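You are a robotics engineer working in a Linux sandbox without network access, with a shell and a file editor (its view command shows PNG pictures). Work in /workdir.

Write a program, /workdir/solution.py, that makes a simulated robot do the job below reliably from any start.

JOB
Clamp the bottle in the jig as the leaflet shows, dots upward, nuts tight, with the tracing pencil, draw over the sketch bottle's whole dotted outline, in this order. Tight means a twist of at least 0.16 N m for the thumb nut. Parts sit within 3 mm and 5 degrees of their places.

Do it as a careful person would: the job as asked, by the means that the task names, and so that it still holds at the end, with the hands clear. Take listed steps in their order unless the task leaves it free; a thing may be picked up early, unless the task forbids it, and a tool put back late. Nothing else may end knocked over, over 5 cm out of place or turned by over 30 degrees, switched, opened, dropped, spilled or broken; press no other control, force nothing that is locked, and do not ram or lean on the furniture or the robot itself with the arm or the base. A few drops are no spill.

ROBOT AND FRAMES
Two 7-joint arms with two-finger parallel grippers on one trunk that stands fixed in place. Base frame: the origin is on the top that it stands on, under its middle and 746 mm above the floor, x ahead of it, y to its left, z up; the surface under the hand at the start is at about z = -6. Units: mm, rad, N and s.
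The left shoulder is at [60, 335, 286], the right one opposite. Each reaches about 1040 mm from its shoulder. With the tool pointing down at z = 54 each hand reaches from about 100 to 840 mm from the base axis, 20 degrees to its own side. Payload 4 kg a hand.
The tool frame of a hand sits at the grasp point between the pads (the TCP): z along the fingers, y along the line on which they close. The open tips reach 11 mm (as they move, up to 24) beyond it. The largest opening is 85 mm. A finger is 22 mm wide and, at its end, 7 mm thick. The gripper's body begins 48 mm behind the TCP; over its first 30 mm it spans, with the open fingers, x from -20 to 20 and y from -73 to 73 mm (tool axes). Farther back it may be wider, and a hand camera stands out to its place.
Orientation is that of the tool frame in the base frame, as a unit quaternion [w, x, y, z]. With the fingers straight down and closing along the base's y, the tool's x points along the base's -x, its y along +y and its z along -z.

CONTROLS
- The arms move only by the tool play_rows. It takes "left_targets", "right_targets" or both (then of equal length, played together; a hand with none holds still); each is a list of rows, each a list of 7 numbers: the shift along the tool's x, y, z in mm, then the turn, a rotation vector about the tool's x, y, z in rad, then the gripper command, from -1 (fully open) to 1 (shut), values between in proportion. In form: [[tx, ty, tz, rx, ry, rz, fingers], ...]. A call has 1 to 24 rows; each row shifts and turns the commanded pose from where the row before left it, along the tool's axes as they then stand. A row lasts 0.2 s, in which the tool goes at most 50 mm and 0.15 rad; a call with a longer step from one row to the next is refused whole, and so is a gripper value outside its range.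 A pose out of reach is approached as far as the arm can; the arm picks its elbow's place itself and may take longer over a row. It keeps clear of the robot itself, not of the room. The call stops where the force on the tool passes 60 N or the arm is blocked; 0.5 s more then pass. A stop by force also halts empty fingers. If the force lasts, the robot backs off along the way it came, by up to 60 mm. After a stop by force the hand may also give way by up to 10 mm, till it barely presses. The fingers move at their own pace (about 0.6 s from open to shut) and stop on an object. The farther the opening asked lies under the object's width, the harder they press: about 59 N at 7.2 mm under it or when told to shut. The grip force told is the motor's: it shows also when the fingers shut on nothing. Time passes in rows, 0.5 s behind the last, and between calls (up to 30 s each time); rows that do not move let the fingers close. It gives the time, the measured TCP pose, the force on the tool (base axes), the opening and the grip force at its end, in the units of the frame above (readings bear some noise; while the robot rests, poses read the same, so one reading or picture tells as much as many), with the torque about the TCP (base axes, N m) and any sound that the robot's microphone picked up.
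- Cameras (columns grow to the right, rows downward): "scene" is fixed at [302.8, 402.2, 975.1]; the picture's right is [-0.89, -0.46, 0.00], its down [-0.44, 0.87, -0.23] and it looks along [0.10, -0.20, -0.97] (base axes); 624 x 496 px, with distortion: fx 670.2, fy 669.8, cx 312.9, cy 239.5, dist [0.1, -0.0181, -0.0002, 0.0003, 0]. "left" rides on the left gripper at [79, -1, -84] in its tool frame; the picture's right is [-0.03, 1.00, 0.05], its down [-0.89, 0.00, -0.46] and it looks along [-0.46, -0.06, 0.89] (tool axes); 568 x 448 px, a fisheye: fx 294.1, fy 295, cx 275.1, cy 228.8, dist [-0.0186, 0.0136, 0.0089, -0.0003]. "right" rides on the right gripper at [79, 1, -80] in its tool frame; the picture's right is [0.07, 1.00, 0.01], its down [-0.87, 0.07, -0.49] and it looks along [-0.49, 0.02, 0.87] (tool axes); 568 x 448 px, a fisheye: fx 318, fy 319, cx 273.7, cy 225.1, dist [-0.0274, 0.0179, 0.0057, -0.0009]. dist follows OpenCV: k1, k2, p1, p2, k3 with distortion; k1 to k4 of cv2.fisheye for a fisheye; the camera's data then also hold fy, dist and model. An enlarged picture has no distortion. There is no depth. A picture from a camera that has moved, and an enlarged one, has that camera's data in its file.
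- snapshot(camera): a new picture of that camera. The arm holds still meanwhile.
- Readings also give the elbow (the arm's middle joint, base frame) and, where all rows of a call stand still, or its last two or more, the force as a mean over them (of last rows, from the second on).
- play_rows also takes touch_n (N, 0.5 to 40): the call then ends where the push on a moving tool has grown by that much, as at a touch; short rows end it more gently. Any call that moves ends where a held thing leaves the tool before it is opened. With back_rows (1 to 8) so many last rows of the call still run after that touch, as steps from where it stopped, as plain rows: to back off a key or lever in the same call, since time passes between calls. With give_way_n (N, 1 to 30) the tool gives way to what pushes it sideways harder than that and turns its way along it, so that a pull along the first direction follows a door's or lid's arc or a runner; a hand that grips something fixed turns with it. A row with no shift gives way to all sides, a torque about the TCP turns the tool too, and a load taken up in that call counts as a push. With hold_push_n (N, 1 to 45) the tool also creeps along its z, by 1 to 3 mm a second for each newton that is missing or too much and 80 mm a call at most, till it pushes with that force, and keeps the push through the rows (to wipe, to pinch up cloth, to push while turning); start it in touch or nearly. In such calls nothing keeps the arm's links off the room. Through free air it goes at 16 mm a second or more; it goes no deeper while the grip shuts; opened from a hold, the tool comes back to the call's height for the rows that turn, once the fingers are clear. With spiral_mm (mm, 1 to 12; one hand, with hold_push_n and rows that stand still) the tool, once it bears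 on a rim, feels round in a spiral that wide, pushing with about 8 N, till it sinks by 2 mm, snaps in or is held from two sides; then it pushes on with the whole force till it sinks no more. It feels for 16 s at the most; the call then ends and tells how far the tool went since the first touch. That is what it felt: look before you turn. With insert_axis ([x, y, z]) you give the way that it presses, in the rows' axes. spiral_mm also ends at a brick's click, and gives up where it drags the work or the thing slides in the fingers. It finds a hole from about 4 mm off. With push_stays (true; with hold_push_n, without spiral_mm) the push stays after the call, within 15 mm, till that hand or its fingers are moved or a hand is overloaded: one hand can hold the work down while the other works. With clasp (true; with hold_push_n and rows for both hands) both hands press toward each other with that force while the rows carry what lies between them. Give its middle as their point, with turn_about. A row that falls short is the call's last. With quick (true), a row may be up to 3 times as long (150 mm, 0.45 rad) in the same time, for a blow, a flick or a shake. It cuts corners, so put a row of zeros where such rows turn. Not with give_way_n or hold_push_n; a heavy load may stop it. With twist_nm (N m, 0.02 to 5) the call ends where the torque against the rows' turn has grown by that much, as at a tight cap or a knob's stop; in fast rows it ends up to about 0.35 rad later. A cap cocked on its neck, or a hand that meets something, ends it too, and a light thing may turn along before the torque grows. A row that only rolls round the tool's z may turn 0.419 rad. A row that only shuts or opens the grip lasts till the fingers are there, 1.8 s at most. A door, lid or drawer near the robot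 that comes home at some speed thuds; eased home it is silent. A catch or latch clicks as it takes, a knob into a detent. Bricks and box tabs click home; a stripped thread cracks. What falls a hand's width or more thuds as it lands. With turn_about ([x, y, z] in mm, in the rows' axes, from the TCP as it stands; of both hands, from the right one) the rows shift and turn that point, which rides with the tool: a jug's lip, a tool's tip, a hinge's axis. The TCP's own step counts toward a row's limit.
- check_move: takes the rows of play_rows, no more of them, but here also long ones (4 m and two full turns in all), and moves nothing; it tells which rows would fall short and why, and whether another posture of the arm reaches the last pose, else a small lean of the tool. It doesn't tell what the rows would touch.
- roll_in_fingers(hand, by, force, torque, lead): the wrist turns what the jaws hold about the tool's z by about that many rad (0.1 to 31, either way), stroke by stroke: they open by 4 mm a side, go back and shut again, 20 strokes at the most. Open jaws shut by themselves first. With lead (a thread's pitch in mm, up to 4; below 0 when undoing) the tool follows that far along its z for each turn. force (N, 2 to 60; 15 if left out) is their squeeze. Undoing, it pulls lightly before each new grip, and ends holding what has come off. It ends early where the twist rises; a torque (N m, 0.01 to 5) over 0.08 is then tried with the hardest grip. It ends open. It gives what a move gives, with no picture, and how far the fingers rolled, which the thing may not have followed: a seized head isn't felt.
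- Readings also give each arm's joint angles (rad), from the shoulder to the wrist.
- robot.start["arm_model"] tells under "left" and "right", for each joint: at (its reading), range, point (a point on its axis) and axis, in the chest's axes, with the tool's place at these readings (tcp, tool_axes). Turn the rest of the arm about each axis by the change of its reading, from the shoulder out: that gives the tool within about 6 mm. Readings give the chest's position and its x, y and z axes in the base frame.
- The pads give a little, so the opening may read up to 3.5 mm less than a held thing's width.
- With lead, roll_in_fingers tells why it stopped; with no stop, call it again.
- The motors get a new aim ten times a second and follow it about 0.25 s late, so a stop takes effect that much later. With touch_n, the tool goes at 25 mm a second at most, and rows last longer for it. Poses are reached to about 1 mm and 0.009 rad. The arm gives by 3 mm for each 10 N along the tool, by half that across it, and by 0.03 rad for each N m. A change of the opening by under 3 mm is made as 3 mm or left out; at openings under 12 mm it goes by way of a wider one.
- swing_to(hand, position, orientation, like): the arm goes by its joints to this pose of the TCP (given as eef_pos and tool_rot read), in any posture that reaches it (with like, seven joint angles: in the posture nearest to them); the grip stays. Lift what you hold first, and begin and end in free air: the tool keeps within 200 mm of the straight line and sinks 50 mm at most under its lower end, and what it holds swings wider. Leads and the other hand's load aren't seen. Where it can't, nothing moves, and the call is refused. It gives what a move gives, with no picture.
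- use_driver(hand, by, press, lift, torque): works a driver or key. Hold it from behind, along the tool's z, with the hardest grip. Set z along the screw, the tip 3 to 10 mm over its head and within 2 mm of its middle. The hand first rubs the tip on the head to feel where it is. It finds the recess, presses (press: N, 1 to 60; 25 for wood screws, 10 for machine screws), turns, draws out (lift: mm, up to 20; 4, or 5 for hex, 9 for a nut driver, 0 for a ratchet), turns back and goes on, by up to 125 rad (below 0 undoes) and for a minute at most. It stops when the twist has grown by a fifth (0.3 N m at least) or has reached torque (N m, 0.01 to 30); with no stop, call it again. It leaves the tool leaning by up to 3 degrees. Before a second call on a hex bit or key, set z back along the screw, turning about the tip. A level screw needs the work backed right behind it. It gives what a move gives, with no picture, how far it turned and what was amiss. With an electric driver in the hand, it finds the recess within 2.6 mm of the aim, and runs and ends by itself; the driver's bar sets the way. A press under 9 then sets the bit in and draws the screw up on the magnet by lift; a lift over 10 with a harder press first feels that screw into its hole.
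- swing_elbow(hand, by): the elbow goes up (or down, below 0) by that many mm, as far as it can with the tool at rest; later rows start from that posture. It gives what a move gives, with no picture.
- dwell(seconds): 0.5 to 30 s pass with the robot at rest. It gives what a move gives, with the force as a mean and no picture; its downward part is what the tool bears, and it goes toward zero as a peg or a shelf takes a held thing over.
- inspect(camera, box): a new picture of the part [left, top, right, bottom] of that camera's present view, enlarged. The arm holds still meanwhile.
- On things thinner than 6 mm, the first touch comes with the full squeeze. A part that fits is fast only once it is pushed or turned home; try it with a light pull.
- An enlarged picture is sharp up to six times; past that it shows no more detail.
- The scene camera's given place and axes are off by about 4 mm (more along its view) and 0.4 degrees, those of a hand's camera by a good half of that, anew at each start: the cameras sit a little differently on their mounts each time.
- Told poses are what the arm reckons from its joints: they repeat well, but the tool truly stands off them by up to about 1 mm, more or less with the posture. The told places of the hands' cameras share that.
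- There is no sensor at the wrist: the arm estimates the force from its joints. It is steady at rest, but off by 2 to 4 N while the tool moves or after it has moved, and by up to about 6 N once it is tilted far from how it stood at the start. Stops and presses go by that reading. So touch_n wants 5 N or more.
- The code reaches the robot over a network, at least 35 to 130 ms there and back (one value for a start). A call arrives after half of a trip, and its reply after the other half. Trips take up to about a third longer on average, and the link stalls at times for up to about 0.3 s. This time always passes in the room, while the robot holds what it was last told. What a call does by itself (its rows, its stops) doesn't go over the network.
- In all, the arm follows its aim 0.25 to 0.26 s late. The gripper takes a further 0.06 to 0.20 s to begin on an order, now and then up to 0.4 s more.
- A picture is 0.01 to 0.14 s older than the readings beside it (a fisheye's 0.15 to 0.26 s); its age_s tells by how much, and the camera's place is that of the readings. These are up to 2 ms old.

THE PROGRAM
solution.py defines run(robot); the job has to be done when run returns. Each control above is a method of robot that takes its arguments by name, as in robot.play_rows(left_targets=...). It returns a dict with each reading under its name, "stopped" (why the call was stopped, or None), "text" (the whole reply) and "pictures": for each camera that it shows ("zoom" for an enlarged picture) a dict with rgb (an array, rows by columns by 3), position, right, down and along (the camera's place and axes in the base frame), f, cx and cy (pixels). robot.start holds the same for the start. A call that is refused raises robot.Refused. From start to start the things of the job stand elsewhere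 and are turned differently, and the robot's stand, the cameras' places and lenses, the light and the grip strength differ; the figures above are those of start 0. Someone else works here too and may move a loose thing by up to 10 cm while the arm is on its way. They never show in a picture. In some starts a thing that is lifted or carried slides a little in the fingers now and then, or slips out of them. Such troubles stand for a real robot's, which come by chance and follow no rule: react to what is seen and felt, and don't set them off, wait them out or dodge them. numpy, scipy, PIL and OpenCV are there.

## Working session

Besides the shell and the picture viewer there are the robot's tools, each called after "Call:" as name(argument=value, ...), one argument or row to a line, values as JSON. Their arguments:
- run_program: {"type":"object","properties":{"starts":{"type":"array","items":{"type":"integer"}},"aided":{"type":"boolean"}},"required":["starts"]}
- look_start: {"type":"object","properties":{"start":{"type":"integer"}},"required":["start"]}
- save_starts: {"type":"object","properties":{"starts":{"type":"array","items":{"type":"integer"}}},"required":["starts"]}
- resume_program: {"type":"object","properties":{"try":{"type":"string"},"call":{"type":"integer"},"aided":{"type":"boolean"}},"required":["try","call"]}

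Start 0 reads:
time: 0.0
left_eef_pos: [384.9, 515.6, 322.1]
left_tool_rot: [0.001, 0.0, 1.0, 0.001]
left_wrist_force: [0.0, 0.0, 0.0]
left_torque: [0.0, 0.0, 0.0]
left_opening: 85.1
left_finger_force: 0.0
left_joint angles: [-0.031, 0.168, 0.59, 1.649, -0.096, 1.351, -2.506]
left_elbow: [133.1, 339.0, 700.0]
right_eef_pos: [373.7, 45.7, 250.7]
right_tool_rot: [0.001, 0.0, 1.0, 0.001]
right_wrist_force: [0.0, 0.0, 0.0]
right_torque: [0.0, 0.0, 0.0]
right_opening: 85.1
right_finger_force: 0.0
right_joint angles: [0.853, 0.473, -0.03, 1.424, 0.014, 1.244, 2.257]
right_elbow: [190.4, -188.9, 660.9]
chest position: [-0.0, -0.1, 285.9]
chest axes: [[1.0, 0.0, 0.0], [0.0, 1.0, 0.0], [0.0, 0.0, 1.0]]
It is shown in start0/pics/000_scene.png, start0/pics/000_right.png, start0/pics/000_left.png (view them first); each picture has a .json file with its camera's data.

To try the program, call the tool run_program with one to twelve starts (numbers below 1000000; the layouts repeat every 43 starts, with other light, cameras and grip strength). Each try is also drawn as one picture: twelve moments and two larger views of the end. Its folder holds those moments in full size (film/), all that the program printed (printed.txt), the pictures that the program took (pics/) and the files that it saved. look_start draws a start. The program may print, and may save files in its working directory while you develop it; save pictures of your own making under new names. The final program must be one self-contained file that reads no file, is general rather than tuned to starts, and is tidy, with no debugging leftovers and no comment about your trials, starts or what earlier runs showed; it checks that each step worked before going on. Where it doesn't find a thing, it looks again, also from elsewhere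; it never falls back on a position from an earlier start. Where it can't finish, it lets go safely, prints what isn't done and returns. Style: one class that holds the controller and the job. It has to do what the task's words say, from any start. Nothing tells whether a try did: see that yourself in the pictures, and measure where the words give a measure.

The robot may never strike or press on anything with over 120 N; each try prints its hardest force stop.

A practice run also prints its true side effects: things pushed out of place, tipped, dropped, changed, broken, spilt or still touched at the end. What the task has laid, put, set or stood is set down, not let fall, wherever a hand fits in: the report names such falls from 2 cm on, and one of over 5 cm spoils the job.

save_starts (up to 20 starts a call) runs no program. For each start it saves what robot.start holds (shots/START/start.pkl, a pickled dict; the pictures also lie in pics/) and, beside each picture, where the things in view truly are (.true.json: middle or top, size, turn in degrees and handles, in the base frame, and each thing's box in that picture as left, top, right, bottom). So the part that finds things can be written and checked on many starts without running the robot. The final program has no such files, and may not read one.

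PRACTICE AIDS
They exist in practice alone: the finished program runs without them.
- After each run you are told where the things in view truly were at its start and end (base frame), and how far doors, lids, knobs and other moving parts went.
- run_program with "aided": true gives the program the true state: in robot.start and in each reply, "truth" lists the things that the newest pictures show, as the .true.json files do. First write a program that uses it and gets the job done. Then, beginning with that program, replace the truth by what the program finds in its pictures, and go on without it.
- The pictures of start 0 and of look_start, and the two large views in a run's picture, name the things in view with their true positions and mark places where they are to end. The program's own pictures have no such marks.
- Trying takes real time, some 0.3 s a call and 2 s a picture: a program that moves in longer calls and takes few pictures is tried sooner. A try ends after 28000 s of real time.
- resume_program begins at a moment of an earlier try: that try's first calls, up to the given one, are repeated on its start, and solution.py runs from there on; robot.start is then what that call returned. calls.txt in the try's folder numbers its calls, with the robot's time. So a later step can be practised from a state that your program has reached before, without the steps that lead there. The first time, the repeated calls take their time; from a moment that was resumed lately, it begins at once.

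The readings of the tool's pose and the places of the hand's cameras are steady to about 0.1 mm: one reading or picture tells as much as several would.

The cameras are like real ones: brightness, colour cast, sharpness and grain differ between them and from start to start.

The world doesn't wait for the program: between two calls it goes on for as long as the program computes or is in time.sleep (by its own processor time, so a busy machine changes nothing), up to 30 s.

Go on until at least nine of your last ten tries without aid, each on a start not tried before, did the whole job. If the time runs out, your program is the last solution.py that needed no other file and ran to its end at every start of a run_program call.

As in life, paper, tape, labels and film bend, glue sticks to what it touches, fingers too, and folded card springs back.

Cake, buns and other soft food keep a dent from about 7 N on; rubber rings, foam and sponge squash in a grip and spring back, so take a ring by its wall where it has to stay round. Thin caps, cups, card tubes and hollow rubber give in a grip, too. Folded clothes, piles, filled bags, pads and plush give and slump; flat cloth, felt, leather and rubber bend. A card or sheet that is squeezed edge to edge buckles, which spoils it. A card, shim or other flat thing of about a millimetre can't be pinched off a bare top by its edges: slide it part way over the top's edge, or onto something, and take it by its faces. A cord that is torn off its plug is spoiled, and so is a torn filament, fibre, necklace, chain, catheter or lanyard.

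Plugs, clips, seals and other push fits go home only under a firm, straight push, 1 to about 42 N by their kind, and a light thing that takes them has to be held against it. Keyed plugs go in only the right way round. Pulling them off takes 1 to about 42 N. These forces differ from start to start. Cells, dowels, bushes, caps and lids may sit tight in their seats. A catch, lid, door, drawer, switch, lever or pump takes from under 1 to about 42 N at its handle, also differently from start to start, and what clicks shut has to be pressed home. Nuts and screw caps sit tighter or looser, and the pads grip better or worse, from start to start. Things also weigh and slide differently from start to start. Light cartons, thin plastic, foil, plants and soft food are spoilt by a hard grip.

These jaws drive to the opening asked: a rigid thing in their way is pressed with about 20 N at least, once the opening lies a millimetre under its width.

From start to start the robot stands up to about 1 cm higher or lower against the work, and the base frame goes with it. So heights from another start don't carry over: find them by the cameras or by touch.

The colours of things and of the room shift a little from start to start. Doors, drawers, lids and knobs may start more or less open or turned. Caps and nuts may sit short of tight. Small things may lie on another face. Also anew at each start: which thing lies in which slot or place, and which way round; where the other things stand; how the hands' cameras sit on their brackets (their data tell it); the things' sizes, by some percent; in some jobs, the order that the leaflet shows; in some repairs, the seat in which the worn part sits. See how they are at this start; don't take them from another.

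```bash
cd /workdir; ls -laR . | head -50; cat start0/pics/*.json; nproc; free -g; python3 -c "import cv2,scipy,numpy;print(cv2.__version__,scipy.__version__,numpy.__version__)"
```

```text
.:
total 16
drwxr-xr-x  4 agent agent 4096 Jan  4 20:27 .
drwxr-xr-x 22 root  root  4096 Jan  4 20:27 ..
drwxr-xr-x  2 agent agent 4096 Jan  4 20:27 pics
drwxr-xr-x  3 agent agent 4096 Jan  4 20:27 start0

./pics:
total 8
drwxr-xr-x 2 agent agent 4096 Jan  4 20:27 .
drwxr-xr-x 4 agent agent 4096 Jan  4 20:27 ..

./start0:
total 12
drwxr-xr-x 3 agent agent 4096 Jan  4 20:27 .
drwxr-xr-x 4 agent agent 4096 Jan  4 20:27 ..
drwxr-xr-x 2 agent agent 4096 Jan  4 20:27 pics

./start0/pics:
total 1120
drwxr-xr-x 2 agent agent   4096 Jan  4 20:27 .
drwxr-xr-x 3 agent agent   4096 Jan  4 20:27 ..
-rw-r--r-- 1 agent agent    274 Jan  1  1970 000_left.json
-rw-r--r-- 1 agent agent 364980 Jan  1  1970 000_left.png
-rw-r--r-- 1 agent agent    271 Jan  1  1970 000_right.json
-rw-r--r-- 1 agent agent 408042 Jan  1  1970 000_right.png
-rw-r--r-- 1 agent agent    272 Jan  1  1970 000_scene.json
-rw-r--r-- 1 agent agent 347964 Jan  1  1970 000_scene.png
{"position": [305.9, 514.4, 406.3], "right": [0.0284, 0.9984, -0.0497], "down": [0.8886, -0.0024, 0.4588], "along": [0.4578, -0.0572, -0.8871], "f": 294.1, "cx": 275.1, "cy": 228.8, "fy": 295.0, "dist": [-0.0186, 0.0136, 0.0089, -0.0003], "model": "fisheye", "age_s": 0.186}{"position": [294.3, 46.0, 332.4], "right": [-0.0697, 0.9976, -0.0085], "down": [0.8694, 0.0649, 0.4897], "along": [0.4891, 0.0268, -0.8718], "f": 318.0, "cx": 273.7, "cy": 225.1, "fy": 319.0, "dist": [-0.0274, 0.0179, 0.0057, -0.0009], "model": "fisheye", "age_s": 0.22}{"position": [302.8, 402.2, 975.1], "right": [-0.8902, -0.4557, 0.0], "down": [-0.4439, 0.8671, -0.2262], "along": [0.1031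, -0.2013, -0.9741], "f": 670.2, "cx": 312.9, "cy": 239.5, "fy": 669.8, "dist": [0.1, -0.0181, -0.0002, 0.0003, 0], "model": "radial", "age_s": 0.094}2
               total        used        free      shared  buff/cache   available
Mem:               3           0           3           0           0           3
Swap:              0           0           0
4.12.0 1.16.1 2.3.5
```

View /workdir/start0/pics/000_scene.png

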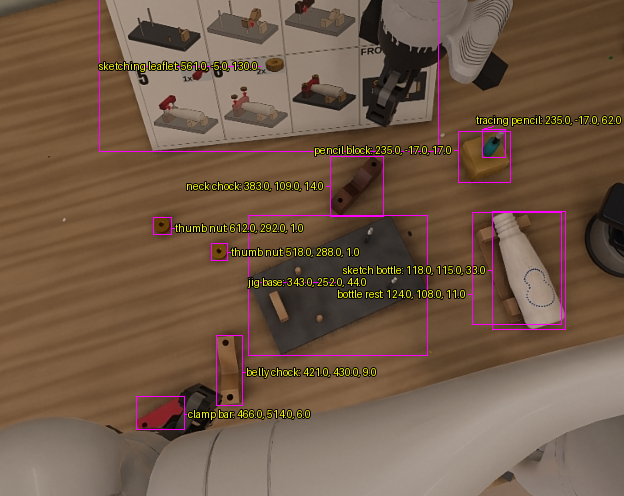

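View /workdir/start0/pics/000_right.png

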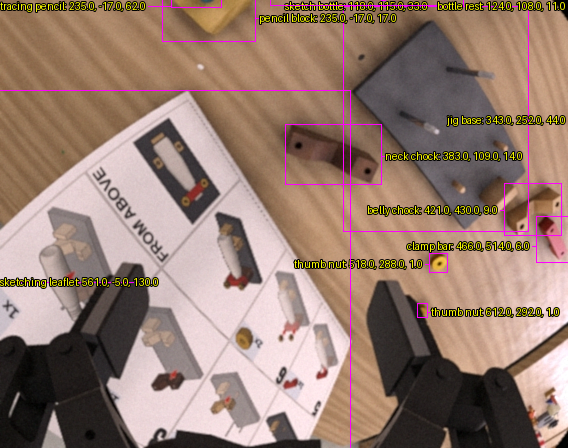

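View /workdir/start0/pics/000_left.png

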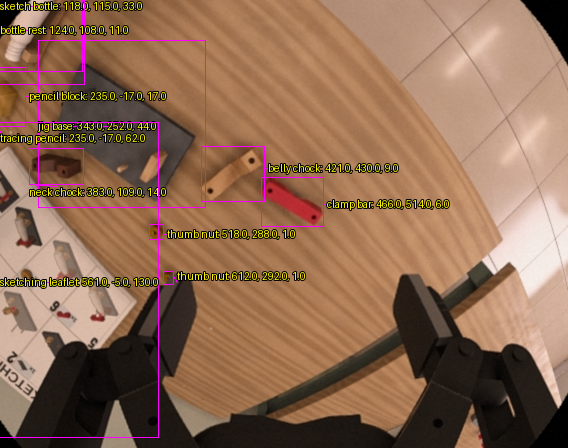

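Call:
save_starts(
  starts=[0,1,2,3,4,5,6,7,8,9,10,11,12,13,14,15,16,17,18,19],
)

```text
shots/0: start.pkl, pics/000_scene.true.json, pics/000_right.true.json, pics/000_left.true.json
shots/1: start.pkl, pics/000_scene.true.json, pics/000_right.true.json, pics/000_left.true.json
shots/2: start.pkl, pics/000_scene.true.json, pics/000_right.true.json, pics/000_left.true.json
shots/3: start.pkl, pics/000_scene.true.json, pics/000_right.true.json, pics/000_left.true.json
shots/4: start.pkl, pics/000_scene.true.json, pics/000_right.true.json, pics/000_left.true.json
shots/5: start.pkl, pics/000_scene.true.json, pics/000_right.true.json, pics/000_left.true.json
shots/6: start.pkl, pics/000_scene.true.json, pics/000_right.true.json, pics/000_left.true.json
shots/7: start.pkl, pics/000_scene.true.json, pics/000_right.true.json, pics/000_left.true.json
shots/8: start.pkl, pics/000_scene.true.json, pics/000_right.true.json, pics/000_left.true.json
shots/9: start.pkl, pics/000_scene.true.json, pics/000_right.true.json, pics/000_left.true.json
shots/10: start.pkl, pics/000_scene.true.json, pics/000_right.true.json, pics/000_left.true.json
shots/11: start.pkl, pics/000_scene.true.json, pics/000_right.true.json, pics/000_left.true.json
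shots/12: start.pkl, pics/000_scene.true.json, pics/000_right.true.json, pics/000_left.true.json
shots/13: start.pkl, pics/000_scene.true.json, pics/000_right.true.json, pics/000_left.true.json
shots/14: start.pkl, pics/000_scene.true.json, pics/000_right.true.json, pics/000_left.true.json
shots/15: start.pkl, pics/000_scene.true.json, pics/000_right.true.json, pics/000_left.true.json
shots/16: start.pkl, pics/000_scene.true.json, pics/000_right.true.json, pics/000_left.true.json
shots/17: start.pkl, pics/000_scene.true.json, pics/000_right.true.json, pics/000_left.true.json
shots/18: start.pkl, pics/000_scene.true.json, pics/000_right.true.json, pics/000_left.true.json
shots/19: start.pkl, pics/000_scene.true.json, pics/000_right.true.json, pics/000_left.true.json
```

```bash
cd /workdir; ls -R shots | head -40; cat shots/0/pics/*scene*.true.json
```

```text
shots:
0
1
10
11
12
13
14
15
16
17
18
19
2
3
4
5
6
7
8
9

shots/0:
pics
start.pkl

shots/0/pics:
000_left.json
000_left.png
000_left.true.json
000_right.json
000_right.png
000_right.true.json
000_scene.json
000_scene.png
000_scene.true.json

shots/1:
pics
start.pkl
{"time_s": 0.0, "things": [{"name": "jig base", "centre": [343.0, 252.0, 44.0], "size": [230.0, 120.0, 100.0], "yaw": 52.0, "tilt": 0, "foot_top_z": [-6.0, 94.0], "box": [248, 215, 427, 355]}, {"name": "belly chock", "centre": [421.0, 430.0, 9.0], "size": [24.0, 92.0, 30.0], "yaw": 34.0, "tilt": 0, "foot_top_z": [-6.0, 24.0], "box": [216, 335, 242, 405]}, {"name": "neck chock", "centre": [383.0, 109.0, 14.0], "size": [22.0, 92.0, 40.0], "yaw": -15.0, "tilt": 0, "foot_top_z": [-6.0, 34.0], "box": [330, 156, 383, 216]}, {"name": "sketch bottle", "centre": [118.0, 115.0, 33.0], "size": [53.0, 53.0, 165.0], "yaw": -134.0, "tilt": 90, "foot_top_z": [0.0, 66.0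], "box": [492, 211, 565, 329]}, {"name": "clamp bar", "centre": [466.0, 514.0, 6.0], "size": [22.0, 92.0, 24.0], "yaw": -33.0, "tilt": 0, "foot_top_z": [-6.0, 18.0], "box": [136, 396, 184, 429]}, {"name": "thumb nut", "centre": [518.0, 288.0, 1.0], "size": [24.0, 24.0, 14.0], "yaw": -144.0, "tilt": 0, "foot_top_z": [-6.0, 8.0], "box": [211, 243, 227, 260]}, {"name": "thumb nut", "centre": [612.0, 292.0, 1.0], "size": [24.0, 24.0, 14.0], "yaw": 29.0, "tilt": 0, "foot_top_z": [-6.0, 8.0], "box": [153, 217, 171, 234]}, {"name": "tracing pencil", "centre": [235.0, -17.0, 62.0], "size": [113.0, 17.0, 17.0], "yaw": -27.0, "tilt": 90, "foot_top_z": [6.0, 119.0], "box": [482, 129, 505, 157]}, {"name": "sketching leaflet", "centre": [561.0, -5.0, 130.0], "size": [429.0, 197.0, 271.0], "yaw": -146.0, "tilt": 0, "foot_top_z": [-6.0, 265.0], "box": [99, -20, 438, 151]}, {"name": "pencil block", "centre": [235.0, -17.0, 17.0], "size": [50.0, 50.0, 46.0], "yaw": -134.0, "tilt": 0, "foot_top_z": [-6.0, 40.0], "box": [458, 131, 510, 182]}, {"name": "bottle rest", "centre": [124.0, 108.0, 11.0], "size": [150.0, 72.0, 34.0], "yaw": 136.0, "tilt": 0, "foot_top_z": [-6.0, 28.0], "box": [472, 212, 561, 324]}]}
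```

Call:
save_starts(
  starts=[20,21,22,23,24,25,26,27,28,29],
)

```text
shots/20: start.pkl, pics/000_scene.true.json, pics/000_right.true.json, pics/000_left.true.json
shots/21: start.pkl, pics/000_scene.true.json, pics/000_right.true.json, pics/000_left.true.json
shots/22: start.pkl, pics/000_scene.true.json, pics/000_right.true.json, pics/000_left.true.json
shots/23: start.pkl, pics/000_scene.true.json, pics/000_right.true.json, pics/000_left.true.json
shots/24: start.pkl, pics/000_scene.true.json, pics/000_right.true.json, pics/000_left.true.json
shots/25: start.pkl, pics/000_scene.true.json, pics/000_right.true.json, pics/000_left.true.json
shots/26: start.pkl, pics/000_scene.true.json, pics/000_right.true.json, pics/000_left.true.json
shots/27: start.pkl, pics/000_scene.true.json, pics/000_right.true.json, pics/000_left.true.json
shots/28: start.pkl, pics/000_scene.true.json, pics/000_right.true.json, pics/000_left.true.json
shots/29: start.pkl, pics/000_scene.true.json, pics/000_right.true.json, pics/000_left.true.json
```

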